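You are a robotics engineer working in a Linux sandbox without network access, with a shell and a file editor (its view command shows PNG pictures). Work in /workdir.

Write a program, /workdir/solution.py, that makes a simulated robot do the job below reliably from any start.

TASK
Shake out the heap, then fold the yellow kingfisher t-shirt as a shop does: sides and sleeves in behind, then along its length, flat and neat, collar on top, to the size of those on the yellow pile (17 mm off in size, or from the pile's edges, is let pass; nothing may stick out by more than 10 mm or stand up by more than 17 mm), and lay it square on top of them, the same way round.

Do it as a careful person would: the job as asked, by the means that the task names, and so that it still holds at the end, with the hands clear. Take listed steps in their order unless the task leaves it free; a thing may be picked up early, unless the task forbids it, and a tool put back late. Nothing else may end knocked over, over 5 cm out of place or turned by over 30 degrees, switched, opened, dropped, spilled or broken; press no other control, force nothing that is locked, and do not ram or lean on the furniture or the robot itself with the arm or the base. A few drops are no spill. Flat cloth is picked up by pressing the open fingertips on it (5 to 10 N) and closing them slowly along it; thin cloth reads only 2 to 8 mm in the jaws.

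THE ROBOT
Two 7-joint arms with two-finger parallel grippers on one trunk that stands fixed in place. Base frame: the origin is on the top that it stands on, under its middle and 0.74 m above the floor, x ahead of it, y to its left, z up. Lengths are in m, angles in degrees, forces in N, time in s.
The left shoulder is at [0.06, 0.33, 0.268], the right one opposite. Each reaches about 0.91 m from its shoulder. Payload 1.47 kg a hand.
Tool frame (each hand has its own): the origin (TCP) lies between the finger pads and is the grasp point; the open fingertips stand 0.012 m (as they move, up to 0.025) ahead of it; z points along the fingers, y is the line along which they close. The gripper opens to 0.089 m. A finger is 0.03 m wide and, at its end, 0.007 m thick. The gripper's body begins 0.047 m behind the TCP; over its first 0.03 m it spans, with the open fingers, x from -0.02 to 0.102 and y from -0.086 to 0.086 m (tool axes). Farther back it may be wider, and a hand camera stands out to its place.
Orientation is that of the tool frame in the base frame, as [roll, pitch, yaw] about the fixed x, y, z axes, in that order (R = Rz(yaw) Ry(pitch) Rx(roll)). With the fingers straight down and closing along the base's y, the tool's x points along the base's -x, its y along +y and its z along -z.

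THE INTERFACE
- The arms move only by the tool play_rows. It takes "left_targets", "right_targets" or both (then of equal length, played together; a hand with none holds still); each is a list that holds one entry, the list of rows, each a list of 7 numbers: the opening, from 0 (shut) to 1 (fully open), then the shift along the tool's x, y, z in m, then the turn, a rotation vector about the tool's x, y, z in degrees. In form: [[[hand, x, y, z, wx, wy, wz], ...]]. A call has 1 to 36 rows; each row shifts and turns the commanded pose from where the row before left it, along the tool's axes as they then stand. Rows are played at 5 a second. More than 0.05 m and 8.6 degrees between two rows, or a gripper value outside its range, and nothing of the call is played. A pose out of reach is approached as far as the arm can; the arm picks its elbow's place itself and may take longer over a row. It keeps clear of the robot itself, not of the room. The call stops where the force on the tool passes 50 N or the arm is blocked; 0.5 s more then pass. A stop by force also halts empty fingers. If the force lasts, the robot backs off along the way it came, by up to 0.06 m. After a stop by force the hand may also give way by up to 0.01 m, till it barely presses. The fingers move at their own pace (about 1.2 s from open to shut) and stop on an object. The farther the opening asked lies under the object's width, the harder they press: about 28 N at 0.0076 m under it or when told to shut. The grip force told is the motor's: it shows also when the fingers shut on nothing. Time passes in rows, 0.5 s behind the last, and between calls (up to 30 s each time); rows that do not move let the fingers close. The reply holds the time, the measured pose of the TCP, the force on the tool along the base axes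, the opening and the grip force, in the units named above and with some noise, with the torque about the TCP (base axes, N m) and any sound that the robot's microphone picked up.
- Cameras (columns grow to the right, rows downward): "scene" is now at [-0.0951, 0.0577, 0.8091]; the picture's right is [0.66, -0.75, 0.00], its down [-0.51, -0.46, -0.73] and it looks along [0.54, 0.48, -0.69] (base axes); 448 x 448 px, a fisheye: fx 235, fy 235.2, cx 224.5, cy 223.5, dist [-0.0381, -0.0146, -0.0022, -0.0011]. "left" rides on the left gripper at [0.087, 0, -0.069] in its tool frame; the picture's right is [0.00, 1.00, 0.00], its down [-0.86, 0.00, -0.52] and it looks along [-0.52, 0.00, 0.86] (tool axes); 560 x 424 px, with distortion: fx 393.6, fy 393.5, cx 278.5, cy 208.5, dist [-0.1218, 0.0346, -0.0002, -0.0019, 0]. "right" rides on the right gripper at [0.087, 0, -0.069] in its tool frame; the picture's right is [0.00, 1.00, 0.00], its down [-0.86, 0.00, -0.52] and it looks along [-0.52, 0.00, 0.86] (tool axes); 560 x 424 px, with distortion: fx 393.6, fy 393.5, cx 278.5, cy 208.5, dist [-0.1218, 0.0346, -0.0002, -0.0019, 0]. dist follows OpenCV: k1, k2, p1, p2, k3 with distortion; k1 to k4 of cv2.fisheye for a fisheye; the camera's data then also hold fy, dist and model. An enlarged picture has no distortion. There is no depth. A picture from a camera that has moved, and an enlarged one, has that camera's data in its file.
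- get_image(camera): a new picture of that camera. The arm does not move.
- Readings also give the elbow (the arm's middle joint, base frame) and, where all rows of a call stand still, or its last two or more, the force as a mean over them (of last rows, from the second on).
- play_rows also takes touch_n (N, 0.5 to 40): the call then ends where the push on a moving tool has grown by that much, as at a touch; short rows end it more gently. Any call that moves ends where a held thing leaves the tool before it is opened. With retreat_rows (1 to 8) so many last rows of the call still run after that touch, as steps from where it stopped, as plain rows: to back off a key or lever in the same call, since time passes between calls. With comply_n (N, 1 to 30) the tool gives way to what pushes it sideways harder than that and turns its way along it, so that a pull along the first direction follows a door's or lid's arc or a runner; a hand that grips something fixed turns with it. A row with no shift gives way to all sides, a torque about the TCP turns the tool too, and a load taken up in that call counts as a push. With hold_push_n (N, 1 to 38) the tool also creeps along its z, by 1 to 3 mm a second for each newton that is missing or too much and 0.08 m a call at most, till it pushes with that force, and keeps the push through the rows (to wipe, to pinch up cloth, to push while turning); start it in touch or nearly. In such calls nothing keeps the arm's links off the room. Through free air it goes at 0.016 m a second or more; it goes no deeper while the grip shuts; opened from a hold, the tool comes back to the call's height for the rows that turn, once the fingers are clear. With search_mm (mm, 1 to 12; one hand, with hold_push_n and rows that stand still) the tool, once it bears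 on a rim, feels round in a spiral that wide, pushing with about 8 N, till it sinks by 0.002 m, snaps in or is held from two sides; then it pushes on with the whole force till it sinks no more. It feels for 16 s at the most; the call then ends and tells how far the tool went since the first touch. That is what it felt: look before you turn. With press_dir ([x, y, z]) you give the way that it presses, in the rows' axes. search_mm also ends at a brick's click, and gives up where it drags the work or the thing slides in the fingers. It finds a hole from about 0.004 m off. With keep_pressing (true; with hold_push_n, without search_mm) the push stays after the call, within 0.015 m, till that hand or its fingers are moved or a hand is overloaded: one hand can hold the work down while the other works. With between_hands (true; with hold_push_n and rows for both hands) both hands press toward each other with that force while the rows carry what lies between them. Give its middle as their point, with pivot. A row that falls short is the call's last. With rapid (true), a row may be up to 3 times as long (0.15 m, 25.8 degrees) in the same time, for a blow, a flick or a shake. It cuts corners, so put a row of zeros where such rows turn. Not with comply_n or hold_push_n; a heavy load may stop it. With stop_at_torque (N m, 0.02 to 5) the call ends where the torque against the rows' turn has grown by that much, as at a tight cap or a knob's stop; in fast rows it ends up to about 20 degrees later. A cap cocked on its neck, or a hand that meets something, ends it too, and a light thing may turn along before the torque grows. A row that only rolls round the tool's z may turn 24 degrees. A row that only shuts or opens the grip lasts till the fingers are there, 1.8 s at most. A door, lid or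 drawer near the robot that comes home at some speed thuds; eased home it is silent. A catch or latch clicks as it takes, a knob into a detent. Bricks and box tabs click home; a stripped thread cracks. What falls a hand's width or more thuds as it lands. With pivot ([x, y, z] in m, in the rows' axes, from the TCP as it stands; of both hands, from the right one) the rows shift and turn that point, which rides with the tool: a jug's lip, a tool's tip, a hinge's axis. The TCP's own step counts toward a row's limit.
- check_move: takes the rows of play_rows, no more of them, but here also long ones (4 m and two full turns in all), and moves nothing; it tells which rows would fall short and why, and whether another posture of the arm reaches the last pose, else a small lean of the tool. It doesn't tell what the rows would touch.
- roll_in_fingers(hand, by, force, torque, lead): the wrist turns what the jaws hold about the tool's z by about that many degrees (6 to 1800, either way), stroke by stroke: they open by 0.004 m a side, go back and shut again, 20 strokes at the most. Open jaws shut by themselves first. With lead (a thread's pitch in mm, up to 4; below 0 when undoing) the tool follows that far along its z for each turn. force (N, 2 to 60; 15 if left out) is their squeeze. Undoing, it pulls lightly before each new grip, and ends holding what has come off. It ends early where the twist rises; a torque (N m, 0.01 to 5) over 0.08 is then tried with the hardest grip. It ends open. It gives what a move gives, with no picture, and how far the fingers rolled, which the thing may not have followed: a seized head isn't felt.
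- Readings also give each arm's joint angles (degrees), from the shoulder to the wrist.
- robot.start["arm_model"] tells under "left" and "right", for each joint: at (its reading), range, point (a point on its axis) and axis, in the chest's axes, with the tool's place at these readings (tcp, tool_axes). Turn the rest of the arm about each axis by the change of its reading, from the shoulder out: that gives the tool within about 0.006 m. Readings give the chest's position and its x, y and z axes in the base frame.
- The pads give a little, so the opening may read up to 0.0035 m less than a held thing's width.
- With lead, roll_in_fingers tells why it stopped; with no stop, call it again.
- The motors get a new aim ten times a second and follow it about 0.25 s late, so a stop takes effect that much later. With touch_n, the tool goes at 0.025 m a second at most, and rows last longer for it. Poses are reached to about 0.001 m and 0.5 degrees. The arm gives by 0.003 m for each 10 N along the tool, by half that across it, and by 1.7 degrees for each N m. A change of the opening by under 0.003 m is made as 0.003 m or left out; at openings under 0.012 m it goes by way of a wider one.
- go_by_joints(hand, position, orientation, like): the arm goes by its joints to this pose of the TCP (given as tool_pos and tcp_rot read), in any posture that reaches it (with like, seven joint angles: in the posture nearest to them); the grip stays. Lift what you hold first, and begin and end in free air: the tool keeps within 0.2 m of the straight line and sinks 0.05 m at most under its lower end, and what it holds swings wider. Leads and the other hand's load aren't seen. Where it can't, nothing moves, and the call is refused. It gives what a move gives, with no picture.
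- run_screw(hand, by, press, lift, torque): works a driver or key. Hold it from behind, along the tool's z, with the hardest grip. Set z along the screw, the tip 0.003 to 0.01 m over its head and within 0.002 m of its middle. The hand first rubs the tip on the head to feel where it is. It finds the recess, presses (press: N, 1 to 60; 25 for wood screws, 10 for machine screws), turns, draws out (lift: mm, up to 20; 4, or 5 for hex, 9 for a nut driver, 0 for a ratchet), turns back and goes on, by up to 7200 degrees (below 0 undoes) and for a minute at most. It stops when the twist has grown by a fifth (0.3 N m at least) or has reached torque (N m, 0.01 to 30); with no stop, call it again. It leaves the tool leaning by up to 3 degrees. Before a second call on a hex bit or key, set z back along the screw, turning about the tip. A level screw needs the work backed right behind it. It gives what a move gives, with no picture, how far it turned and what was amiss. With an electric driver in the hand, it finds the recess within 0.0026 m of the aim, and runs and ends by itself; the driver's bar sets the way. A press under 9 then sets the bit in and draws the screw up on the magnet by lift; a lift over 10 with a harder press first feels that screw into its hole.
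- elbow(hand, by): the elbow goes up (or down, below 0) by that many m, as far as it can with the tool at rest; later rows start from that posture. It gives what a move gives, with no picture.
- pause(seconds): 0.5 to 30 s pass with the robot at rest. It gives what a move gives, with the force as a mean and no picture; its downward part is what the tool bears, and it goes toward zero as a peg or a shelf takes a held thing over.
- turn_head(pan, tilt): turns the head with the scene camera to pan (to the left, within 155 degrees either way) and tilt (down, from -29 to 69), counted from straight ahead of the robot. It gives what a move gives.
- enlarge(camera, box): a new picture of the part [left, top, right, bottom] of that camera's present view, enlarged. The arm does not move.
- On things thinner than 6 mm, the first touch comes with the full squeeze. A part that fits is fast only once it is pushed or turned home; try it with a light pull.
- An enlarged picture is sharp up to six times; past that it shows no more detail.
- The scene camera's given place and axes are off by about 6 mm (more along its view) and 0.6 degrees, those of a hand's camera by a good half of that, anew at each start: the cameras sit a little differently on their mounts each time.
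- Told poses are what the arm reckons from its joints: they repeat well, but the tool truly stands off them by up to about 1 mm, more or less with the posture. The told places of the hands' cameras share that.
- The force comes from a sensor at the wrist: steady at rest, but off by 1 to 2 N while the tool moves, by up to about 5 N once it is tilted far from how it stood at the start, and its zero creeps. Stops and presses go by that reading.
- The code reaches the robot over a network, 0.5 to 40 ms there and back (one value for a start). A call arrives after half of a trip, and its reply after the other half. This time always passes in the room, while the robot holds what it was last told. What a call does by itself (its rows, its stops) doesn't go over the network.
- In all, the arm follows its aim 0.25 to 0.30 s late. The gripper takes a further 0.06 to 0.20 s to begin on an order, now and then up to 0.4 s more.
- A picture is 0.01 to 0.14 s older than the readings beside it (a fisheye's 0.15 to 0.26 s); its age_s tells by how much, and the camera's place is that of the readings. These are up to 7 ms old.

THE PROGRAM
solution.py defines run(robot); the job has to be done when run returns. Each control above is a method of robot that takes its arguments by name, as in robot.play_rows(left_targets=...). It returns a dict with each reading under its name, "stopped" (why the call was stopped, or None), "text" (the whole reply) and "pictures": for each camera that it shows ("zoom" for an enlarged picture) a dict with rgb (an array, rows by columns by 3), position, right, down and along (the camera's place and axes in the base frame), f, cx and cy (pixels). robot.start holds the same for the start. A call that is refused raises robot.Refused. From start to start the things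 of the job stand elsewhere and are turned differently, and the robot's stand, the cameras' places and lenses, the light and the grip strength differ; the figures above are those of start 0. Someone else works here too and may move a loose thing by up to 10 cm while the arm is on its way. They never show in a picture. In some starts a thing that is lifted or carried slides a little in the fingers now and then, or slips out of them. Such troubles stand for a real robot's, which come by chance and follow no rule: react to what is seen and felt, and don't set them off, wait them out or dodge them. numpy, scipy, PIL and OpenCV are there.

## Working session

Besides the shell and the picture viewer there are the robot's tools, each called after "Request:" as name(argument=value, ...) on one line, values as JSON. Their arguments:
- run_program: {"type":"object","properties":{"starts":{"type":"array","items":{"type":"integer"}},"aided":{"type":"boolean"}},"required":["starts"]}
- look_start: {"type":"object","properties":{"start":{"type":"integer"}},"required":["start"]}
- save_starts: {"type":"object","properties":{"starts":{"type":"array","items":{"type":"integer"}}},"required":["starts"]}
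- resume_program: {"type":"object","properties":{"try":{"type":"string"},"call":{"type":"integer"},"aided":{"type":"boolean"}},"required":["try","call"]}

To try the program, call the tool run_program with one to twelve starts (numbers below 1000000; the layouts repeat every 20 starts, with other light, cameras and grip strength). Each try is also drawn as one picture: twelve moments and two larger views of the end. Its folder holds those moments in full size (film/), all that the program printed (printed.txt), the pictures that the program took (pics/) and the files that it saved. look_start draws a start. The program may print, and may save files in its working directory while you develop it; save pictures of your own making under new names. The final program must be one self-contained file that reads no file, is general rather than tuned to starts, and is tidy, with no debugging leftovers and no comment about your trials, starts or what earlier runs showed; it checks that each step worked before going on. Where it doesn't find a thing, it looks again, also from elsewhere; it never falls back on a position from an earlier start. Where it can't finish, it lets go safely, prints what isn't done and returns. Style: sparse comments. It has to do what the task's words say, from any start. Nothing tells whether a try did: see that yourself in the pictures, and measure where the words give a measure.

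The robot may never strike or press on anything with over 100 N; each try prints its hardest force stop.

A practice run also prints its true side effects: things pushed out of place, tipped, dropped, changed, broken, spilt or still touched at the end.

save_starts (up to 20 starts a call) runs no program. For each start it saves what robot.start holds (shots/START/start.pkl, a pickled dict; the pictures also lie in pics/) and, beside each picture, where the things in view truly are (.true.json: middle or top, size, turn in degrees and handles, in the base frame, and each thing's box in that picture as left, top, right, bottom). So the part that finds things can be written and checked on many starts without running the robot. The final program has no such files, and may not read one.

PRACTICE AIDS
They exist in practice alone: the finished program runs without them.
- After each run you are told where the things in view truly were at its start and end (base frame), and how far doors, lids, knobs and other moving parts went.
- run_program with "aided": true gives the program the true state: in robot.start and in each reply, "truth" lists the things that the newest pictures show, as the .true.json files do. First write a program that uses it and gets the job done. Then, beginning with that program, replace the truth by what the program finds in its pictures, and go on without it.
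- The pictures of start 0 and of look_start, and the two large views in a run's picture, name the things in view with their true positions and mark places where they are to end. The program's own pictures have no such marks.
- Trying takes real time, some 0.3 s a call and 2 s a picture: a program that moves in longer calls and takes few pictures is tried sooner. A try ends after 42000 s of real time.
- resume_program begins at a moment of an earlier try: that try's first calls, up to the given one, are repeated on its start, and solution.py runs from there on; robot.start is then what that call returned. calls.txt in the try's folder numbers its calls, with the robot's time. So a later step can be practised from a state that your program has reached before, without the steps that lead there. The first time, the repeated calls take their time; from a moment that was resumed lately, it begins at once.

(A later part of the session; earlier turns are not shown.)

```bash
cd /workdir && wc -l dev/job.py dev/see.py dev/base.py solution.py && diff tmp/job_062.py dev/job.py; cat dev/base.py
```

```text
   603 dev/job.py
   307 dev/see.py
   307 dev/base.py
  1297 solution.py
  2514 total
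34,35c34,38
< def drawn_off(pose, away):
<     """Poses in which the fingers open and wipe the cloth's edge flat as they leave along this heading."""
---
> def drawn_off(pose, away, in_turns=False):
>     """Poses in which the fingers open and wipe the cloth's edge flat as they leave along this heading.
> 
>     in_turns: the hand stands still for each bit of opening, so that it cannot drag the cloth along.
>     """
37a41,42
>     if in_turns:
>         steps = sorted(steps + ((0, 0, 0.12), (0.005, 0.001, 0.24), (0.01, 0.002, 0.34)))
206c211
<     def release(self, away):
---
>     def release(self, away, in_turns=False):
209c214
<             self.go({h: drawn_off(self.aim[h], a) for h, a in away.items()})
---
>             self.go({h: drawn_off(self.aim[h], a, in_turns) for h, a in away.items()})
490c495,496
<             g = Frame(self.pile.frame.at(0, -0.0011 * turn), self.pile.frame.angle - SLEW - turn)
---
>             short = max(self.pile.length + 0.003 - length, 0)
>             g = Frame(self.pile.frame.at(short / 2, -0.0011 * turn), self.pile.frame.angle - SLEW - turn)
522c528
<         self.release(away(pile)); show(self, "released", True)
---
>         self.release(away(pile), in_turns=True); show(self, "released", True)
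import collections
import contextlib
import copy
import itertools
import math
import numpy as np
import cv2
from scipy import ndimage
from scipy.optimize import least_squares
from scipy.spatial import cKDTree
from scipy.spatial.transform import Rotation as Rot

HANDS = ("left", "right")
SIDE = {"left": 1, "right": -1}
OTHER = {"left": "right", "right": "left"}
SHOULDER = {"left": np.array([0.06, 0.33]), "right": np.array([0.06, -0.33])}
WALL_X = -0.115
TIP = 0.025
FULL = 0.0887
EYE = np.array([0.087, 0, -0.069])
EYE_AXES = np.array([[0, 1, 0], [-0.856, 0, -0.517], [-0.517, 0, 0.856]])
DOWN = np.diag([-1.0, 1.0, -1.0])
UP, YAW, GRIP = np.eye(7)[[2, 3, 6]]

HEM_HALF = 0.158
JAW = 0.03
MIDDLE_Y = -0.012
CUFF_SLACK, HEM_SLACK = 0.004, -0.002
NARROWER = np.array([0.006, 0.011])
SKEW, SLEW = 18, 1.8
# Tilts of the fingers, open and shut, by what they pinch.
THIN, LAYERED, HEAPED, FOLDED, DEEPER = (3, 3), (4, 10), (8, 12), (10, 12), (7.5, 12)
RETRIES, ROUNDS, PATIENCE_S = 8, 16, 2400
BOARD_RIM = 0.052
LOOKOUTS = [(0.35, 0.41), (0.35, 0.65), (0.38, -0.2), (0.36, 0.1)]
# Ways to lay the hanging shirt down: the hands' place along the way, their height and their lean.
OUTWARD = [(0.26, 0.47, -20), (0.25, 0.38, -20), (0.38, 0.26, -10), (0.53, 0.19, 0), (0.49, 0.12, 0), (0.45, 0.04, 0)]
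INWARD = [(0.58, 0.42, 10), (0.58, 0.3, 10), (0.4, 0.2, -10), (0.23, 0.2, -28), (0.25, 0.04, -25)]
ASIDE = [(-0.13, 0.46, 40), (-0.125, 0.33, 28), (-0.06, 0.2, 15), (0.04, 0.09, 5), (0.118, 0.042, 0)]
BEDDING = [(0.425, 0.45, 20), (0.215, 0.24, 0), (0, 0.03, -35), (-0.018, 0.046, -40)]
SLEEVE_PATS = [(0.099, 0.022), (0.134, 0.022), (0.169, 0.022), (0.119, 0.067), (0.154, 0.067), (0.189, 0.067),
               (0.139, 0.112), (0.174, 0.112)]


class Upset(Exception):
    """A step did not go as it should have."""


class Unreachable(Upset):
    """No posture of the arms suits a move."""


class Hitch(Upset):
    """An upset that may have left the shirt as it was."""


class Stopped(Hitch):
    """A move ended early."""


def rz(deg):
    return Rot.from_euler("z", deg, degrees=True).as_matrix()


def about(axis, deg):
    axis = np.asarray(axis, float)
    return Rot.from_rotvec(axis / np.linalg.norm(axis) * math.radians(deg)).as_matrix()


def frame(yaw, lean_x=0.0, lean_y=0.0):
    """Tool axes: fingers down and turned by yaw, then swung toward +x and +y by the leans."""
    return Rot.from_rotvec([lean_y, -lean_x, 0], degrees=True).as_matrix() @ rz(yaw) @ DOWN


def unit(deg):
    return np.array([math.cos(math.radians(deg)), math.sin(math.radians(deg))])


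def heading(v):
    return math.degrees(math.atan2(v[1], v[0]))


def lean_of(r):
    z = r[:, 2]
    return z[:2] / max(np.hypot(z[0], z[1]), 1e-9) * math.degrees(math.acos(np.clip(-z[2], -1, 1)))


def yaw_of(r, lean):
    return heading(-((frame(0, *lean) @ DOWN).T @ r[:, 0]))


def nearest(angle, to, period=360.0):
    return angle + period * round((to - angle) / period)


class Cam:
    def __init__(self, pic, name, opening=0.0):
        self.name = name
        self.rgb = np.asarray(pic["rgb"])
        self.pos = np.array(pic["position"], float)
        u, _, vt = np.linalg.svd(np.array([pic["right"], pic["down"], pic["along"]], float))
        self.R = u @ vt
        self.f = np.array([pic["f"], pic.get("fy", pic["f"])], float)
        self.c = np.array([pic["cx"], pic["cy"]], float)
        self.model = pic.get("model")
        self.dist = np.array(pic.get("dist", [0] * 5), float)
        self.clear = np.ones(self.rgb.shape[:2], np.uint8)
        if name != "scene":
            self.hide_fingers(opening)

    def hide_fingers(self, opening):
        tip = TIP - 0.013 * (opening / FULL) ** 3 + 0.003
        for s in (1, -1):
            box = [[x, s * (opening / 2 + y), z] for x in (-0.03, 0.017)
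                   for y, z in ((-0.003, tip), (0.011, tip), (-0.003, -0.035), (0.035, -0.02), (0.045, -0.035))]
            px = self.project(self.pos + (np.array(box) - EYE) @ EYE_AXES.T @ self.R)
            cv2.fillConvexPoly(self.clear, cv2.convexHull(px.round().astype(np.int32)), 0)

    def corrected(self, fix):
        """fix: shift (m) and turn (rad) of the mount, in camera axes for a hand and base axes for the head."""
        axes = np.eye(3) if self.name == "scene" else self.R.T
        cam = copy.copy(self)
        cam.pos = self.pos + axes @ fix[:3]
        cam.R = self.R @ Rot.from_rotvec(axes @ fix[3:]).as_matrix().T
        return cam

    def project(self, pts):
        q = (np.asarray(pts, float) - self.pos) @ self.R.T
        k = self.dist
        z = np.maximum(q[..., 2], 1e-6)
        x, y = q[..., 0] / z, q[..., 1] / z
        r2 = x * x + y * y
        if self.model == "fisheye":
            r = np.sqrt(r2) + 1e-12
            t = np.arctan(r)
            s = t * (1 + k[0] * t**2 + k[1] * t**4 + k[2] * t**6 + k[3] * t**8) / r
            u, v = x * s, y * s
        else:
            r2 = np.minimum(r2, 2.0)
            s = 1 + k[0] * r2 + k[1] * r2**2 + k[4] * r2**3
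            u = x * s + 2 * k[2] * x * y + k[3] * (r2 + 2 * x * x)
            v = y * s + k[2] * (r2 + 2 * y * y) + 2 * k[3] * x * y
        return np.stack([u, v], -1) * self.f + self.c

    def rays(self, px):
        px = np.asarray(px, float).reshape(-1, 1, 2)
        K = np.array([[self.f[0], 0, self.c[0]], [0, self.f[1], self.c[1]], [0, 0, 1]])
        if self.model == "fisheye":
            n = cv2.fisheye.undistortPoints(px, K, self.dist[:4])
        else:
            n = cv2.undistortPointsIter(px, K, self.dist, None, None, (3, 20, 1e-9))
        d = np.c_[n.reshape(-1, 2), np.ones(len(px))] @ self.R
        return d / np.linalg.norm(d, axis=1, keepdims=True)

    def on_plane(self, px, z=0.0):
        d = self.rays(px)
        return self.pos + d * ((z - self.pos[2]) / d[:, 2])[:, None]


class Bot:
    """A hand's pose is [x, y, z, yaw, lean_x, lean_y, grip]; its yaw runs on without wrapping."""

    def __init__(self, robot):
        self.robot = robot
        self.last = dict(robot.start)
        chest = np.array(self.last["chest position"], float)
        self.arms = {h: Arm(h, self.last.get("arm_model", MODEL)[h], chest) for h in HANDS}
        self.grip, self.aim, self.head = {}, {}, None
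        self.twists, self.shunned = dict.fromkeys(HANDS, np.inf), []
        self.fix = {name: np.zeros(6) for name in ("scene", *HANDS)}
        for h in HANDS:
            g = self.opening(h) / FULL
            self.grip[h] = min(g, 1.0) if g > 0.2 else 0.0

    def pos(self, h):
        return np.array(self.last[h + "_tool_pos"], float)

    def rot(self, h):
        return Rot.from_euler("xyz", self.last[h + "_tcp_rot"], degrees=True).as_matrix()

    def force(self, h):
        return np.array(self.last[h + "_ft_force"], float)

    def opening(self, h):
        return float(self.last[h + "_opening"])

    def pose(self, h):
        """Where the hand is; while it is pushed off its aim, that aim."""
        aim = self.aim.get(h)
        if aim is not None and np.linalg.norm(self.force(h)) > 2 and np.linalg.norm(aim[:3] - self.pos(h)) < 0.01:
            return aim.copy()
        p, r = self.pos(h), self.rot(h)
        lean = lean_of(r)
        mid = heading(p[:2] - SHOULDER[h]) + 180 + SIDE[h] * self.last[h + "_joint angles"][6]
        return np.array([*p, nearest(yaw_of(r, lean), mid), *lean, self.grip[h]])

    def take(self, reply):
        self.last.update(reply)
        return reply

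    def play(self, paths, **opts):
        """paths: hand -> poses, one a row."""
        n = max(map(len, paths.values()))
        paths = {h: [self.pose(h), *p] + [p[-1]] * (n - len(p)) for h, p in paths.items()}
        for h, path in paths.items():
            elbow = self.arms[h].follow(np.array([self.last[h + "_joint angles"]]), path, [0])[1][0, :, Arm.ELBOW, 0]
            if elbow.min() < min(WALL_X - 0.01, elbow[0] - 0.003):
                log("ELBOW", h, elbow.round(3))
                raise Upset("the elbow would come too near the wall")
        for i in range(0, n, 36):
            args = {}
            for h, path in paths.items():
                rows = []
                for a, b in zip(path[i:i + 36], path[i + 1:i + 37]):
                    r = frame(*a[3:6])
                    turn = Rot.from_matrix(r.T @ frame(*b[3:6])).as_rotvec(degrees=True)
                    rows.append([float(v) for v in (np.clip(b[6], 0, 1), *r.T @ (b[:3] - a[:3]), *turn)])
                args[h + "_targets"] = [rows]
                self.grip[h], self.aim[h] = rows[-1][0], np.array(b)
            reply = self.take(self.robot.play_rows(**args, **opts))
            short = max(np.linalg.norm(self.aim[h][:3] - self.pos(h)) for h in paths)
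            if short > 0.008 and not reply["stopped"]: log("SHORT", round(short, 3), [l for l in reply["text"].split("\n") if "reach" in l])  #DBG
            if reply["stopped"] or short > 0.025:
                self.aim = {}
                if "blocked" in (reply["stopped"] or "blocked"):
                    self.shunned.append(dict(self.twists))
                log("STOPPED", reply["text"])
                raise Stopped(f"a move ended early ({reply['stopped'] or 'it fell short'})")

    def route(self, goals, step=0.048, turn=8.2, start=None):
        """Rows through the goals (hand -> pose or list of poses; nan keeps a value), the hands in step."""
        goals = {h: np.atleast_2d(np.array(g, float)) for h, g in goals.items()}
        now = start or {h: self.pose(h) for h in goals}
        paths = {h: [] for h in goals}
        for k in range(max(map(len, goals.values()))):
            nxt, n = {}, 1
            for h, g in goals.items():
                g = g[min(k, len(g) - 1)]
                nxt[h] = np.where(np.isnan(g), now[h], g)
                d = nxt[h] - now[h]
                swing = math.hypot(abs(d[3]) + 0.3 * np.hypot(d[4], d[5]) * (abs(d[3]) > 5), np.hypot(d[4], d[5]))
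                n = max(n, math.ceil(np.linalg.norm(d[:3]) / step), math.ceil(swing / turn))
            for h in goals:
                paths[h] += [now[h] + (nxt[h] - now[h]) * t / n for t in range(1, n + 1)]
            now = nxt
        return paths

    def go(self, goals, step=0.048, turn=8.2, wait=0, **opts):
        paths = self.route(goals, step, turn)
        self.play({h: p + [p[-1]] * wait for h, p in paths.items()}, **opts)

    def jump(self, h, pose, q):
        angles = Rot.from_matrix(frame(*pose[3:6])).as_euler("xyz", degrees=True)
        return self.take(self.robot.go_by_joints(hand=h, position=pose[:3].tolist(), orientation=angles.tolist(),
                                                 like=np.asarray(q, float).tolist()))

    def plan(self, goals, flips=(0, 180)):
        goals = {h: np.array(g, float) for h, g in goals.items()}
        rows = self.route(goals, 0.04, 10, start={h: g[0] for h, g in goals.items()})
        rows = {h: [goals[h][0]] + r for h, r in rows.items()}
        return choose_postures(self.arms, rows, flips, self.shunned)

    def jumps(self, places):
        """places: hand -> pose and posture. Each arm goes by its joints as soon as the other is out of its way."""
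        todo = list(places) * 2
        while todo:
            h = todo.pop(0)
            try:
                self.jump(h, *places[h])
                todo = [k for k in todo if k != h]
            except self.robot.Refused as why:
                log("REFUSED", h, why)
                if h not in todo:
                    self.go({h: places[h][0]})

    def stage(self, goals, flips=(0, 180)):
        """Goes to the first of the goals in postures that suit them all; gives the turn to add to their yaws."""
        choice, room = self.plan(goals, flips)
        log("stage room %.3f" % room, {h: (q.round().tolist(), t) for h, (q, t) in choice.items()})
        if room < -0.02:
            raise Unreachable("the shirt lies out of the arms' reach")
        self.twists = {h: choice[h][0][2] if h in choice else np.inf for h in HANDS}
        self.jumps({h: (goals[h][0] + YAW * turn, q) for h, (q, turn) in choice.items()})
        return {h: 180 * round((self.pose(h)[3] - goals[h][0][3]) / 180) for h in goals}

    def park(self, hands=HANDS):
        rest = {h: P([0.40, 0.47 * SIDE[h]], 0.3, 180, (0, 0)) for h in hands}
        away = [h for h in hands if np.linalg.norm(self.pos(h) - rest[h][:3]) > 0.02]
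        away.sort(key=lambda h: -SIDE[h] * self.pos(h)[1])
        self.jumps({h: (rest[h], [-22, -20, 0, 125, 0, 75, -22]) for h in away})

    def look(self, name):
        pic = self.robot.get_image(camera=name)["pictures"][name]
        return Cam(pic, name, self.opening(name) if name in HANDS else 0).corrected(self.fix[name])

    def zoom(self, points):
        """The head camera's enlarged picture of these places."""
        px = self.head.corrected(self.fix["scene"]).project(points)
        full = min(self.head.rgb.shape[:2])
        size = np.clip(np.ptp(px, axis=0).max() + 16, full / 5, full)
        corner = np.clip((px.min(0) + px.max(0) - size) / 2, 0, full - size)
        box = [int(c) for c in (*corner, *corner + size)]
        return Cam(self.robot.enlarge(camera="scene", box=box)["pictures"]["zoom"], "scene").corrected(self.fix["scene"])


def P(xy=(np.nan, np.nan), z=np.nan, yaw=np.nan, lean=(np.nan, np.nan), grip=np.nan):
    return np.array([xy[0], xy[1], z, yaw, lean[0], lean[1], grip], float)
```

```bash
cd /workdir && sed -n 1,520p dev/job.py
```

```text
def tip_pose(xy, z, yaw, lean=(0, 0), gap=0.0):
    """The pose that has the fingertips at this place."""
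    return np.r_[np.r_[xy, z] - TIP * frame(yaw, *lean)[:, 2], yaw, lean, gap / FULL]


def view_pose(xy, yaw):
    """The pose that has the hand's camera straight above this place."""
    lean = -20 * unit(yaw)
    return np.r_[np.r_[xy, 0.47] - frame(yaw, *lean) @ EYE, yaw, lean, 1.0]


def abreast(stations, twist):
    """Poses for hands side by side. A station: x, y, z, heading from right to left, half the span, lean ahead."""
    stations = np.array(stations, float)
    steps = [np.linspace(a, b, 2 + int(abs(b[3] - a[3]) // 25))[1:] for a, b in zip(stations, stations[1:])]
    return {h: np.array([P((x, y) + SIDE[h] * half * unit(across), z, across + 90 + SIDE[h] * twist, lean * unit(across - 90), 0)
                         for x, y, z, across, half, lean in np.vstack([stations[:1], *steps])]) for h in HANDS}


def shoulder_pose(h, tip, axis, hang, slopes):
    """A hand at a shoulder of the folded shirt, which lies along the axis (hang 0) or hangs (hang 1).

    slopes: the angles between the fingers and the cloth while it lies and while it hangs.
    """
    s = SIDE[h]
    slope = np.interp(hang**0.85, (0, 1), slopes)
    r = rz(axis) @ about([0, 1, 0], 85 * hang) @ frame(90 * s - s * SKEW, *unit(-s * SKEW) * (90 - slope))
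    lean = lean_of(r)
    return tip_pose(tip[:2], tip[2], nearest(yaw_of(r, lean), 180 + axis - s * (90 + SKEW * (1 - hang))), lean)


def drawn_off(pose, away, in_turns=False):
    """Poses in which the fingers open and wipe the cloth's edge flat as they leave along this heading.

    in_turns: the hand stands still for each bit of opening, so that it cannot drag the cloth along.
    """
    steps = ((0.005, 0.001, 0.12), (0.01, 0.002, 0.24), (0.015, 0.003, 0.34), (0.022, 0.004, 0.34),
             (0.03, 0.009, 0.34), (0.035, 0.04, 0.34), (0.035, 0.08, 0.34))
    if in_turns:
        steps = sorted(steps + ((0, 0, 0.12), (0.005, 0.001, 0.24), (0.01, 0.002, 0.34)))
    upright = -max(pose[4], 0)
    return [pose + np.r_[unit(away) * d, z, 0, upright * np.interp(z, (0.009, 0.08), (0, 1)), 0, grip] for d, z, grip in steps]


class Pile(collections.namedtuple("Pile", "frame length width top")):
    def clearance(self, points):
        """How far the points lie to the right of the pile's board."""
        return -self.frame.of(points)[..., 1] - self.width / 2 - BOARD_RIM

    def has_moved(self, cam):
        rim = np.array([self.frame.at(u * self.length, v * self.width) for u, v in ((-0.4, -0.5), (0.5, -0.5), (0.5, 0.5), (-0.4, 0.5))])
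        share = bare_share(cam, filled(rim, -0.006) & ~filled(rim, -0.022), self.top); log("wood", cam.name, round(share, 3))
        return share > 0.22


class Folder(Bot):
    pile = cam = outline = trail = lower_half = None
    shakes = doubted = missed = 0
    stacked = False

    def look_down(self, xy, yaws=(90, 270, 180)):
        h = "left" if xy[1] > -0.05 else "right"
        poses = [view_pose(xy, yaw) for yaw in yaws]
        pose = max(poses, key=lambda p: min(self.plan({h: [p, p]}, (0,))[1], 0.03))
        self.park([OTHER[h]])
        self.stage({h: [pose, pose]}, (0,))
        return self.look(h)

    def tune_cameras(self):
        self.take(self.robot.turn_head(pan=0, tilt=62))
        self.park()
        self.head = self.look("scene")
        cams = [self.zoom([(x, y + d, 0) for x in (0.1, 0.55) for d in (-0.2, 0.2)]) for y in (0.15, -0.15)]
        for xy, yaw in (((0.38, -0.2), 90), ((0.42, -0.14), 270), ((0.33, 0.1), 270), ((0.36, 0.08), 90)):
            cams.append(self.look_down(xy, [yaw]))
        self.fix = calibrate(cams)

    def find_pile(self):
        def piles(cam, z):
            return [hull(o) for o in blobs(cloth_mask(cam, z), 0.01) if on_board(cam, o, z)]

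        def at_height(z):
            return Pile(*folded_shirt(top, hull(top.on_plane(top.project(raised(found[0], 0.05)), z)[:, :2]), z), z)

        places = ([self.pile.frame.origin] if self.pile else []) + LOOKOUTS
        for xy in places:
            top = self.look_down(xy)
            found = piles(top, 0.05)
            if found and np.linalg.norm(found[0].mean(0) - xy) > 0.03:
                top = self.look_down(found[0].mean(0))
                found = piles(top, 0.05)
            if found:
                self.pile = at_height(height_of(top, self.look_down(found[0].mean(0) - (0, 0.12)), found[0], 0.05))
                log("pile seen", self.pile.frame.origin.round(4), round(self.pile.frame.angle, 1), np.round(self.pile[1:], 4))
                # A touch tells the height better than the pictures do; the rim lies a little under the middle.
                self.pile = at_height(self.feel_top(0.014, -0.006) - 0.002)
                self.rise()
                log("pile", self.pile.frame.origin.round(4), round(self.pile.frame.angle, 1), np.round(self.pile[1:], 4))
                return
        raise Upset("the yellow pile was not found")

    def loose_cloth(self, cam, z):
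        """The camera's plan of yellow cloth other than the pile."""
        f, length, width, top = self.pile
        box = [(*f.at(u * length, v * width), h) for u in (-0.58, 0.58) for v in (-0.58, 0.58) for h in (0, top + 0.05 * self.stacked)]
        return cloth_mask(cam, z) & ~filled(hull(cam.on_plane(cam.project(box), z)[:, :2]))

    def survey(self, z=0.005):
        """Finds the shirt's outline, taking its rim to lie at height z."""
        self.park()
        self.cam = self.look("scene")
        if self.pile.has_moved(self.cam):
            self.find_pile()
            self.park()
        found = blobs(self.loose_cloth(self.cam, z))
        if found:
            self.cam = self.zoom(raised(found[0], z))
            found = blobs(self.loose_cloth(self.cam, z))
        for xy in LOOKOUTS[::-1]:
            if not found:
                self.cam = self.look_down(xy)
                found = blobs(self.loose_cloth(self.cam, z))
        if not found:
            raise Upset("the shirt was not found")
        self.outline = found[0]
        show(self, "survey")
        return self.outline

    def has_moved(self):
        """Whether cloth shows outside the outline, unless a second survey has borne that outline out."""
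        cam = self.zoom(raised(np.vstack([self.outline - 0.06, self.outline + 0.06]), 0))
        near = filled(self.outline, 0.12) & ~filled(self.outline, 0.015)
        if np.linalg.norm(self.outline.mean(0) - self.doubted) < 0.005 or not blobs(self.loose_cloth(cam, 0.005) & near, 0.0005):
            return False
        self.doubted = self.outline.mean(0)
        return True

    def pinch(self, spots, then, tilts=THIN, flips=(0, 180)):
        """Takes the cloth by its edge: the inner finger holds it down while the outer one comes along the table.

        spots: hand -> the inner finger's place, the heading into the cloth and the opening. The tilts, open and
        shut, keep the outer finger on the table while the inner one rides on the cloth. The postures are chosen
        to suit the poses in `then`; gives the half turns of the wrists that these need.
        """
        thick = tilts in (HEAPED, FOLDED, DEEPER)
        # Cloth wedges under the tips as they meet, a tilted finger digs in, and near its base an arm hardly gives.
        stiff = {h: np.linalg.norm(spots[h][0] - SHOULDER[h]) < 0.31 for h in spots}
        rise = {h: 0.003 if thick else 0.0012 * stiff[h] for h in spots}
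        give = {h: (-0.0004, 0.003) if thick else (-0.0008 if stiff[h] else -0.004, 0.012) for h in spots}
        middle = np.mean([spot[0] for spot in spots.values()], 0)

        def pose(h, shut=0.0, up=0.0, deeper=0.0):
            at, inward, jaw = spots[h]
            n, gap, tilt = unit(inward), (jaw + deeper) * (1 - shut), np.interp(shut, (0, 0.75), tilts)
            z = up - 0.0014 + (gap / 2 + 0.007) * math.radians(tilt) + np.interp(shut, (0.4, 0.8), (0, rise[h]))
            return tip_pose(at + n * (deeper - gap / 2), z, yaw[h], n * tilt, gap)

        def start(h):
            out = pose(h)[:2] - middle
            x, y = middle + out * max(1, 0.12 / np.linalg.norm(out))
            return P((x, y) if x > 0.22 else (0.22, np.clip(y, -0.12, 0.12)), 0.15, yaw[h], (0, 0), 0.4)

        yaw = {h: nearest(spots[h][1] + 90, then[h][0][3], 180) for h in spots}
        turns = self.stage({h: [start(h), pose(h, up=0.05), pose(h), pose(h, 1), *then[h]] for h in spots}, flips)
        yaw = {h: yaw[h] + turns[h] for h in spots}
        self.go({h: [pose(h, up=0.06), pose(h, up=0.035)] for h in spots})
        if self.has_moved():
            raise Hitch("the shirt was moved")
        rest = {h: self.force(h)[2] for h in spots}
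        todo = list(spots)
        for deeper in (0, 0.005, 0.011):
            self.go({h: [pose(h, 0, up, deeper) for up in (0.03, 0.016, 0.008, 0)] for h in todo}); show(self, "pressed")
            if not thick and any(self.force(h)[2] - rest[h] > 21 for h in todo):
                raise Upset("something hard lies under the fingers")
            ease = {h: np.clip((self.force(h)[2] - rest[h] - 7) / 2500, *give[h]) for h in todo}
            for h in todo: dbg_look(self, h)
            try:
                self.play({h: [pose(h, t, ease[h], deeper) for t in np.r_[np.arange(7) / 8, 1, 1]] for h in todo})
            except Stopped:
                left = {h: 1 - self.opening(h) / (spots[h][2] + deeper) for h in todo}
                self.play({h: [pose(h, t, ease[h] + 0.002, deeper) for t in (left[h], (left[h] + 1) / 2, 1, 1)] for h in todo})
            for _ in range(2):
                dragging = [h for h in todo if self.last[h + "_grasp_force"] < (10 if self.opening(h) > 0.0035 else 3)]
                if dragging:
                    show(self, "still closing")
                    self.play({h: [self.aim[h] + 0.0012 * UP] * 3 for h in dragging})
            show(self, "shut", True)
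            todo = [h for h in todo if self.opening(h) < 0.001]
            if not todo:
                self.trail = {h: [] for h in spots}
                return turns
            log("MISS", todo)
            self.go({h: self.pose(h) + 0.03 * UP for h in todo})
        raise Hitch("the fingers did not catch the cloth")

    def holds(self, h):
        return self.grip[h] < 0.05 and self.opening(h) > 0.0004

    def carry(self, goals, turns, step=0.04, **opts):
        paths = self.route({h: np.array(g) + YAW * turns[h] for h, g in goals.items()}, step)
        try:
            self.play(paths, **opts)
        finally:
            reached = np.argmin(sum(np.linalg.norm(np.array(p)[:, :3] - self.pos(h), axis=1) for h, p in paths.items()))
            self.trail = {h: self.trail[h] + p[:reached + 1] for h, p in paths.items()}
        if not all(self.holds(h) for h in goals):
            raise Hitch("the cloth slipped out of the fingers")

    def release(self, away, in_turns=False):
        self.trail = None
        try:
            self.go({h: drawn_off(self.aim[h], a, in_turns) for h, a in away.items()})
        except Stopped:
            self.drop()

    def let_go(self):
        """Takes what the hands still hold back the way it came, and leaves it on the table."""
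        with contextlib.suppress(Upset, self.robot.Refused):
            if self.trail and self.trail["left"] and any(self.holds(h) for h in HANDS):
                self.go({h: poses[::-1] for h, poses in self.trail.items()})
        with contextlib.suppress(Upset, self.robot.Refused):
            self.drop()

    def rise(self):
        """Takes the low hands up and away from the trunk."""
        low = {h: self.pose(h) for h in HANDS if self.pos(h)[2] < 0.15}
        if low:
            self.go({h: [P(z=max(p[2], 0.1)), P((max(p[0], 0.26 + 0.3 * abs(p[1])), p[1]), 0.18, lean=(0, 0))] for h, p in low.items()})

    def drop(self):
        self.trail = None
        self.go({h: P(grip=0.36) for h in HANDS}, wait=2)
        self.rise()

    def shake_out(self, hem, kept):
        """Lifts the shirt by two ends, shakes it and lays it print up; gives where the end to take again lies."""
        above = self.look_down(self.outline.mean(0))
        self.park()
        outline = (blobs(filled(self.outline, 0.005) & cloth_mask(above, 0.008)) or [self.outline])[0]
        ends = far_ends(outline, self.pile.clearance, hem, kept)
        tilts = HEAPED if self.shakes and filled(outline).sum() * CELL**2 < 0.055 else THIN
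        spots = {h: (p + 0.02 * unit(a), a, 0.033) for h, (p, a) in zip(HANDS, ends)}
        left, right = (spots[h][0] for h in HANDS)
        half, y = max(np.linalg.norm(left - right) / 2, 0.1), -0.025

        def at(x, z, lean=0):
            return x, y, z, 90, half, lean

        lift = [(*(left + right) / 2, 0.12, nearest(heading(left - right), 75), half, 0), at(0.42, 0.5)]
        turns = self.pinch(spots, abreast(lift + [(x, y, z, 90, 0.235, lean) for x, z, lean in (OUTWARD[0], *INWARD[1:])], 0), tilts)
        self.carry(abreast(lift, 0), turns, 0.048)
        slack = self.force("right")[1] - self.force("left")[1]
        while half < 0.26 and self.force("right")[1] - self.force("left")[1] < slack + 1.8:
            half += 0.015
            self.carry(abreast([at(0.42, 0.5)], 0), turns)
        show(self, "stretched %.3f" % half)
        half -= 0.012
        self.carry(abreast([at(0.42, z) for z in (0.5, 0.38, 0.5, 0.5, 0.38, 0.5, 0.5)], 0), turns, 0.13, rapid=True)
        sheet = np.array([(0.42, y + v, z) for v in (-0.1, 0.1) for z in (0.3, 0.44)])
        share = print_share(self.zoom(sheet + (0, 0, 0.03)), sheet, tail=True); log("cuff print share", share)
        lay = OUTWARD if share > 0.002 else [(min(x + 0.07 * (self.shakes > 0), 0.58), z, lean) for x, z, lean in INWARD]
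        self.carry(abreast([at(*station) for station in lay], 0), turns); show(self, "cuffs laid")
        newer = "right" if kept is None else max(HANDS, key=lambda h: np.linalg.norm(spots[h][0] - kept))
        kept = self.pos(newer)[:2]
        self.drop()
        self.shakes += 1
        return kept if self.shakes > 1 else None

    def lay_by_hem(self, f, hem_half, across):
        """Hangs the shirt by its hem and lays it face down. If the other side faces the trunk, it is laid
        sideways instead, so that the hands can change corners; then the answer is False."""
        uv = f.of(self.outline)
        uv = uv[(uv[:, 0] < 0.06) & (np.abs(uv[:, 1]) < hem_half + 0.03)]
        across = nearest(f.angle + 90, across, 180)
        spots = {}
        for h in HANDS:
            s = SIDE[h] * round(unit(across) @ f.V)
            v = edge_at(uv, s, 0.025) - s * 0.012
            spots[h] = (f.at(edge_at(uv[:, ::-1], -1, v - s * 0.006) + 0.019, v), f.angle, JAW + 0.002)
        left, right = (spots[h][0] for h in HANDS)
        span = np.linalg.norm(left - right) / 2
        half = min(span + 0.008, HEM_HALF - 0.01)
        lift = [(*(left + right) / 2, 0.08, across, span, 0), (0.45, MIDDLE_Y, 0.5, 90, half, 10)]
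< truncated lines 286-295 >
...t_share(self.zoom(sheet), sheet); log("print share", share)
        facing = share > 0.004
        self.carry(abreast(lift[1:] + (down if facing else aside), 90), turns); show(self, "hem laid")
        if facing:
            # The open fingers tip the hem's band over, so that it does not fall back onto the shirt.
            self.trail = None
            self.go({h: [P(grip=0.36)] * 3 + [p[0] + YAW * turns[h] + GRIP * 0.36] for h, p in abreast([wipe], 90).items()})
        else:
            self.release(dict.fromkeys(HANDS, 90))
        self.rise()
        return facing

    def lies_flat(self):
        """Whether the shirt lies spread and face down before the trunk, its hem nearest."""
        try:
            f, width, _ = body_of(self.outline, 0.22)
        except Upset:
            return False
        u, v = f.of(self.outline).T
        rim = np.minimum(np.abs(u), np.abs(np.abs(v) - width / 2))[u < 0.21]
        neck = min(u[s * v > 0.02].max(initial=0) for s in (1, -1))
        log("flat?", f.origin.round(4), round(f.angle, 1), round(width, 4), round(neck, 4), rim.max().round(4))
        shaped = (rim.max() < 0.028 and abs(width / (2 * HEM_HALF) - 1.02) < 0.05 and 1.35 < neck / (2 * HEM_HALF) < 1.47
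                  and np.abs(v[u > neck - 0.008]).max() < 0.12 and min(v.max(), -v.min()) > width / 2 + 0.03)
        placed = (abs(f.angle) < 13 and f.origin[0] < 0.14 and abs(f.origin[1] - MIDDLE_Y) < 0.03
                  and self.pile.clearance(self.outline).min() > 0.026)
        return shaped and placed and print_share(self.cam, raised(self.outline, 0)) < 0.002

    def spread(self):
        """Shakes the shirt out and lays it flat."""
        tries, across, kept = 4, 75, None
        for _ in range(ROUNDS):
            self.survey()
            if self.shakes and self.lies_flat():
                return
            hem = self.shakes and find_hem(self.outline)
            if hem and tries and hem[0].origin[0] > 0.16:
                with contextlib.suppress(Unreachable):
                    tries, across, kept = tries - 1, 75 if self.lay_by_hem(*hem, across) else 180, None
                    continue
            tries, across, kept = 4, 75, self.shake_out(hem, kept)
        raise Upset("the shirt could not be spread out")

    def press_sleeves(self):
        f, _, length = body_of(self.outline, 0.22)
        cloth = filled(self.outline)
        spots = ((0.089, 0.16), (0.124, 0.165), (0.159, 0.17), (0.114, 0.205), (0.144, 0.205))
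        places = {h: [f.at(length - u, s * v) for u, v in spots] for h, s in SIDE.items()}
        places = {h: [p for p in ps if cloth[cells(p)] and self.pile.clearance(p) > 0.03] for h, ps in places.items()}
        self.pat({h: ps for h, ps in places.items() if ps}, {h: f.angle + 25 * s for h, s in SIDE.items()}, 0.002, 0.035)

    def pat(self, places, angle, z, clear, lean=(0, 0), staged=False):
        """Presses the cloth down to height z at these places, the fingers side by side across the angle."""
        if not staged:
            self.stage({h: [tip_pose(ps[0], z + 0.12, angle[h] + 180, lean)] + [tip_pose(p, z, angle[h] + 180, lean) for p in ps]
                        for h, ps in places.items()})
        with contextlib.suppress(Stopped):
            self.go({h: [tip_pose(p, t, nearest(angle[h], self.pose(h)[3], 180), lean, 0.014)
                         for p in ps for t in (clear, clear - 0.001, z + 0.011, z, z, clear)] for h, ps in places.items()}, 0.045)
        self.go({h: P(z=z + 0.15) for h in places}); show(self, "patted")

    def fold_side(self, s):
        """Folds the right (-1) and then the left (1) side over, with its sleeve."""
        f, width, length = body_of(self.survey(), 0.22)
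        uv = f.of(self.outline)
        # The folds spread when they are pressed flat, most where the sleeves lie.
        wanted = self.pile.width - NARROWER
        if s < 0:
            hem_v, top_v = -wanted / 2
        elif abs(width - HEM_HALF - wanted[0] / 2) > 0.025:
            raise Upset("the right side did not stay folded")
        else:
            hem_v, top_v = wanted + (edge_at(uv, -1, 0.03, 0.02), edge_at(uv, -1, 0.37, 0.03))
        line = Frame(f.at(0.03, hem_v), heading(f.at(0.37, top_v) - f.at(0.03, hem_v)))
        log("side", s, f.origin.round(4), round(f.angle, 1), round(width, 4), round(length, 4), "line", line.at(0, 0).round(4), line.at(0.34, 0).round(4))
        v = edge_at(uv, s, 0.025) - s * 0.019
        hem = f.at(edge_at(uv[:, ::-1], -1, v) + 0.02, v)
        corner, inward, jaw = self.outline[np.argmax(uv @ (0.25, s))], f.angle - s * 60, JAW
        cuff = corner + 0.017 * unit(inward) + 0.013 * unit(inward - s * 90)
        if s * f.of(corner)[1] < edge_at(uv, s, 0.2) * s + 0.058:
            # The sleeve is curled under: it goes over as it lies, held by its rolled edge.
            corner, inward, jaw = f.at(length - 0.115, edge_at(uv, s, length - 0.115)), f.angle - s * 97, JAW + 0.006; log("CURLED")
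            cuff = corner + 0.021 * unit(inward)
        log("clearance", self.pile.clearance(corner))
        if self.pile.clearance(corner) < 0.023:
            raise Upset("the sleeve lies too near the pile")
        near, far = HANDS[::s]
        droop = np.clip(length - 0.118 - f.of(corner)[0], 0, 0.025); log("droop", droop)
        past_base = np.interp(np.linalg.norm(hem - SHOULDER[near]), (0.165, 0.195), (30, 0)); log("past base", past_base)
        spots = {near: (cuff, inward, jaw), far: (hem, f.angle - s * (90 + past_base), JAW)}
        log("   cuff", f.of(corner).round(4), "hem", f.of(hem).round(4))

        def arc(h, lean):
            at, inward, _ = spots[h]
            slack, ahead, end = (CUFF_SLACK - droop / 2, droop, 0.012 if s < 0 else 0.02) if h == near else (HEM_SLACK, 0, 0.012)
            r = s * line.of(at)[1] - slack
            skew = nearest(inward - line.angle + s * 90, 0)
            return [tip_pose(at + line.U * ahead * t - s * line.V * r * (1 - math.cos(math.pi * t)),
                             0.72 * r * math.sin(math.pi * t) + end * min(1, 2 * t) + 0.002,
                             nearest(inward + 90, 180, 180) - 2 * skew * t, s * line.V * lean * t) for t in np.arange(1, 13) / 12]

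        options = [{near: arc(near, a), far: arc(far, b)} for a, b in ((25, 12), (25, 0), (12, 0), (0, 0))]
        paths = max(options, key=lambda paths: min(self.plan(paths)[1], 0.015))
        self.carry(paths, self.pinch(spots, paths), 0.048); show(self, "folded")
        self.release({h: 2 * line.angle - spots[h][1] + 180 for h in HANDS})
        self.go({near: P(lean=(0, 0)), far: P((0.25, -0.2 * s), 0.2, lean=(0, 0))})
        self.pat({near: [line.at(length - u, -s * v) for u, v in SLEEVE_PATS]}, {near: line.angle}, 0.005 + 0.001 * s, 0.045, staged=True)

    def fold_up(self):
        """Draws the shirt out by its shoulders, folds them back onto the hem and creases the fold."""
        f, width, length = body_of(self.survey(0.003), 0.4)
        uv = f.of(self.outline)
        log("strip", f.origin.round(4), round(f.angle, 1), round(width, 4), round(length, 4), [(u, round(edge_at(uv, 1, u), 4), round(edge_at(uv, -1, u), 4)) for u in (0.02, 0.1, 0.2, 0.3, 0.35, 0.4)])
        if abs(width - self.pile.width + 0.003) > 0.015 or np.ptp(uv[:, 1]) > self.pile.width + 0.024 or length < 0.41:
            raise Upset("the sides are not folded to the pile's width")
        beyond, out = 0.031, 0.265 - f.origin[0]
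        held = {h: edge_at(uv, s, length - 0.06) - s * 0.02 for h, s in SIDE.items()}
        lines = {h: min(edge_at(uv[:, ::-1], 1, v) - 0.025, length - 0.034) for h, v in held.items()}; log("lines", {h: round(length - u, 4) for h, u in lines.items()})

        def poses(g, h, stations):
            """Near the end of the arm's reach the fingers lean outward."""
            tips = [g.at(u, held[h]) for u, _, _ in stations]
            least = np.interp(np.linalg.norm(tips - SHOULDER[h], axis=1), (0.69, 0.75), (-3, 15))
            return [tip_pose(p, z, f.angle + 180 + 90 * SIDE[h], max(lean, a) * g.U) for p, a, (_, z, lean) in zip(tips, least, stations)]

        def over(g, h, line):
            end = length - beyond - line
            return poses(g, h, ((line - 0.03, 0.075, 0), (line - 0.1, 0.09, 5), (line - 0.25, 0.095, 10),
                                (end + 0.035, 0.1, 15), (end + 0.012, 0.06, 18), (end + 0.003, 0.035, 20), (end, 0.02, 20)))

        draw = {h: poses(f, h, ((u + 0.01, 0.02, -3), (u + out, 0.04, 0))) for h, u in lines.items()}
        g = Frame(f.at(out, 0), f.angle)
        back = {h: over(g, h, lines[h]) for h in HANDS}
        turns = self.pinch({h: (f.at(lines[h], v), f.angle + 180, 0.04) for h, v in held.items()},
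                           {h: draw[h] + back[h] + drawn_off(back[h][-1], f.angle + 180)[3:4] for h in HANDS}, LAYERED)
        self.carry(draw, turns); show(self, "drawn")
        found = blobs(self.loose_cloth(self.zoom([(*g.at(u, v), 0) for u in (-0.06, 0.3) for v in (-0.14, 0.14)]), 0.005))
        if not found or abs(g.of(found[0])[:, 0].min()) > 0.04:
            raise Upset("the shirt did not follow when it was drawn out")
        # The shirt swings toward the hand with the deeper bite; that hand has to stop short by as much.
        g = body_of(found[0], 0.2)[0]
        line, ahead = np.mean(list(lines.values())), g.U @ (self.pos("left") - self.pos("right"))[:2] / 2
        log("hem now", g.origin, g.angle, ahead)
        self.carry({h: over(g, h, line + s * ahead) for h, s in SIDE.items()}, turns); show(self, "collar folded")
        for h in HANDS: dbg_look(self, h)
        self.release(dict.fromkeys(HANDS, g.angle + 180))
        self.rise()
        hem = g.origin
        g, _, length = body_of(self.survey(0.012), 0.17); log("before crease", g.origin, g.angle, length)
        self.lower_half, self.missed = length - g.of(hem)[0], 0
        self.pat({"right": [g.at(length - 0.012, v) for v in (0.016, -0.016, 0.048, -0.048, 0.078, -0.078)]},
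                 {"right": g.angle}, 0.006, 0.045)

    def tuck_in(self):
        """Pushes back what pokes out of the folded shirt's sides; gives the shirt's axes and length."""
        for allowed in (0.0045, 0.0045, 0.0045, 0.009):
            outline = self.survey(0.01)
            self.look_down(self.outline.mean(0)); self.park()  #DBG
            f, length, width = folded_shirt(self.cam, hull(outline), 0.01)
            log("package", f.origin.round(4), round(f.angle, 1), round(width, 4), round(length, 4))
            if max(abs(length - self.pile.length - 0.004), abs(width - self.pile.width)) > 0.02 or abs(f.angle) > 45:
                raise Upset("the shirt is not folded like those on the pile")
            out, u, v, h = max((*bulge(f.of(outline), s), h) for h, s in SIDE.items()); log("bulge", round(out, 4), round(u, 3), round(v, 4), h)
            if out < allowed:
                return f, length
            push = ((out + 0.02, 0.12), (out + 0.02, 0.015), (out + 0.02, 0.004), (0.009, 0.004), (0.001, 0.007), (0.001, 0.007),
                    (0.02, 0.007), (0.02, 0.12))
            poses = np.array([tip_pose(f.at(u, v + SIDE[h] * off), z, f.angle + 180) for off, z in push])
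            self.go({h: poses + YAW * self.stage({h: poses})[h]}); show(self, "tucked")
        raise Upset("something sticks out of the folded shirt")

    def hem_is_loose(self, h, line):
        """Whether cloth still lies where the hand has pinched, or hangs beside its outer finger."""
        cam, s = self.look(h), SIDE[h]
        under = [(*line.at(u, s * v), 0.003) for u in (-0.02, 0.01) for v in (0.05, 0.08)]
        beside = [self.pos(h) + self.rot(h) @ (x, -s * y, TIP) for x in (-0.02, 0.015) for y in (0.02, 0.035)]
        log("under, beside", h, cloth_share(cam, under), cloth_share(cam, beside))
        return cloth_share(cam, under) > 0.25 or cloth_share(cam, beside) > 0.15

    def stack(self):
        """Takes all layers beside the collar and lays the shirt on the pile."""
        self.find_pile()
        f, length = self.tuck_in()
        bite, tilts = (0.046, DEEPER) if self.missed else (0.036, FOLDED)
        hang = np.clip(self.lower_half, length - 0.023, length - 0.007) - bite; log("hem behind tips", length - self.lower_half, "line", length - hang)
        half, top = self.pile.width / 2 - 0.023, self.pile.top + 0.007
        spots = {h: (f.at(length / 2 - hang, s * half), f.angle - SKEW * s, bite + 0.011) for h, s in SIDE.items()}

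        def lay(h, g, z, slopes, past=0.0):
            """The fold touches down a little past its place and is drawn back to it."""
            poses = [shoulder_pose(h, (*g.at(length / 2 + past, SIDE[h] * half), top + hang + 0.035), g.angle, 1, slopes)]
            for t in np.arange(13) / 12:
                back, up = np.abs(unit(90 - 90 * t)) ** 1.2
                tip = (*g.at(length / 2 + past * (1 - t) - hang * back, SIDE[h] * half), z + 0.007 + (hang - 0.012) * up)
                poses.append(shoulder_pose(h, tip, g.angle, 1 - t, slopes))
            return poses

        def onto_pile(twist):
            """Makes up for the shirt's slewing as it lands, which grows with the twist that it hangs in."""
            turn = np.clip(0.28 * twist, -5, 3)
            short = max(self.pile.length + 0.003 - length, 0)
            g = Frame(self.pile.frame.at(short / 2, -0.0011 * turn), self.pile.frame.angle - SLEW - turn)
            return g, {"left": lay("left", g, top, (110, 0), 0.006),
                       "right": lay("right", g, top, (78, np.interp(g.angle, (-12, 7), (-8, -28))), 0.004)}

        def away(g):
            return {h: g.angle + 180 - SKEW * s for h, s in SIDE.items()}

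        here = {h: lay(h, f, 0, (80, 0)) for h in HANDS}
        lift = {h: here[h][-2::-2] for h in HANDS}
        pile, down = onto_pile(0)
        # The hands work so close together that both cameras have to face outward.
        turns = self.pinch(spots, {h: lift[h] + down[h][1::3] + drawn_off(down[h][-1], away(pile)[h])[4:] for h in HANDS}, tilts, (180,))
        for h in HANDS: dbg_look(self, h)
        self.carry({h: lift[h][:2] for h in HANDS}, turns); show(self, "raised")
        if any(self.hem_is_loose(h, Frame(f.at(length / 2 - hang, 0), f.angle)) for h in HANDS):
            self.missed += 1
            self.carry({h: here[h][-3:] for h in HANDS}, turns)
            self.release(away(f))
            raise (Hitch if self.missed < 3 else Upset)("the fingers did not catch the lower half")
        self.carry({h: lift[h][2:] for h in HANDS}, turns); show(self, "lifted")
        sheet = [(*f.at(length / 2, v), z) for v in (-0.12, 0.12) for z in (0.07, 0.32)]
        cam = self.zoom(sheet + [(*f.at(-length / 2, v), 0) for v in (-0.13, 0.13)])
        hanging = blobs(self.loose_cloth(cam, 0.1))
        if not hanging or blobs(self.loose_cloth(cam, 0) & ~filled(hull(cam.on_plane(cam.project(sheet))[:, :2]), 0.01), 0.001):
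            raise Upset("the fingers did not catch all layers")
```

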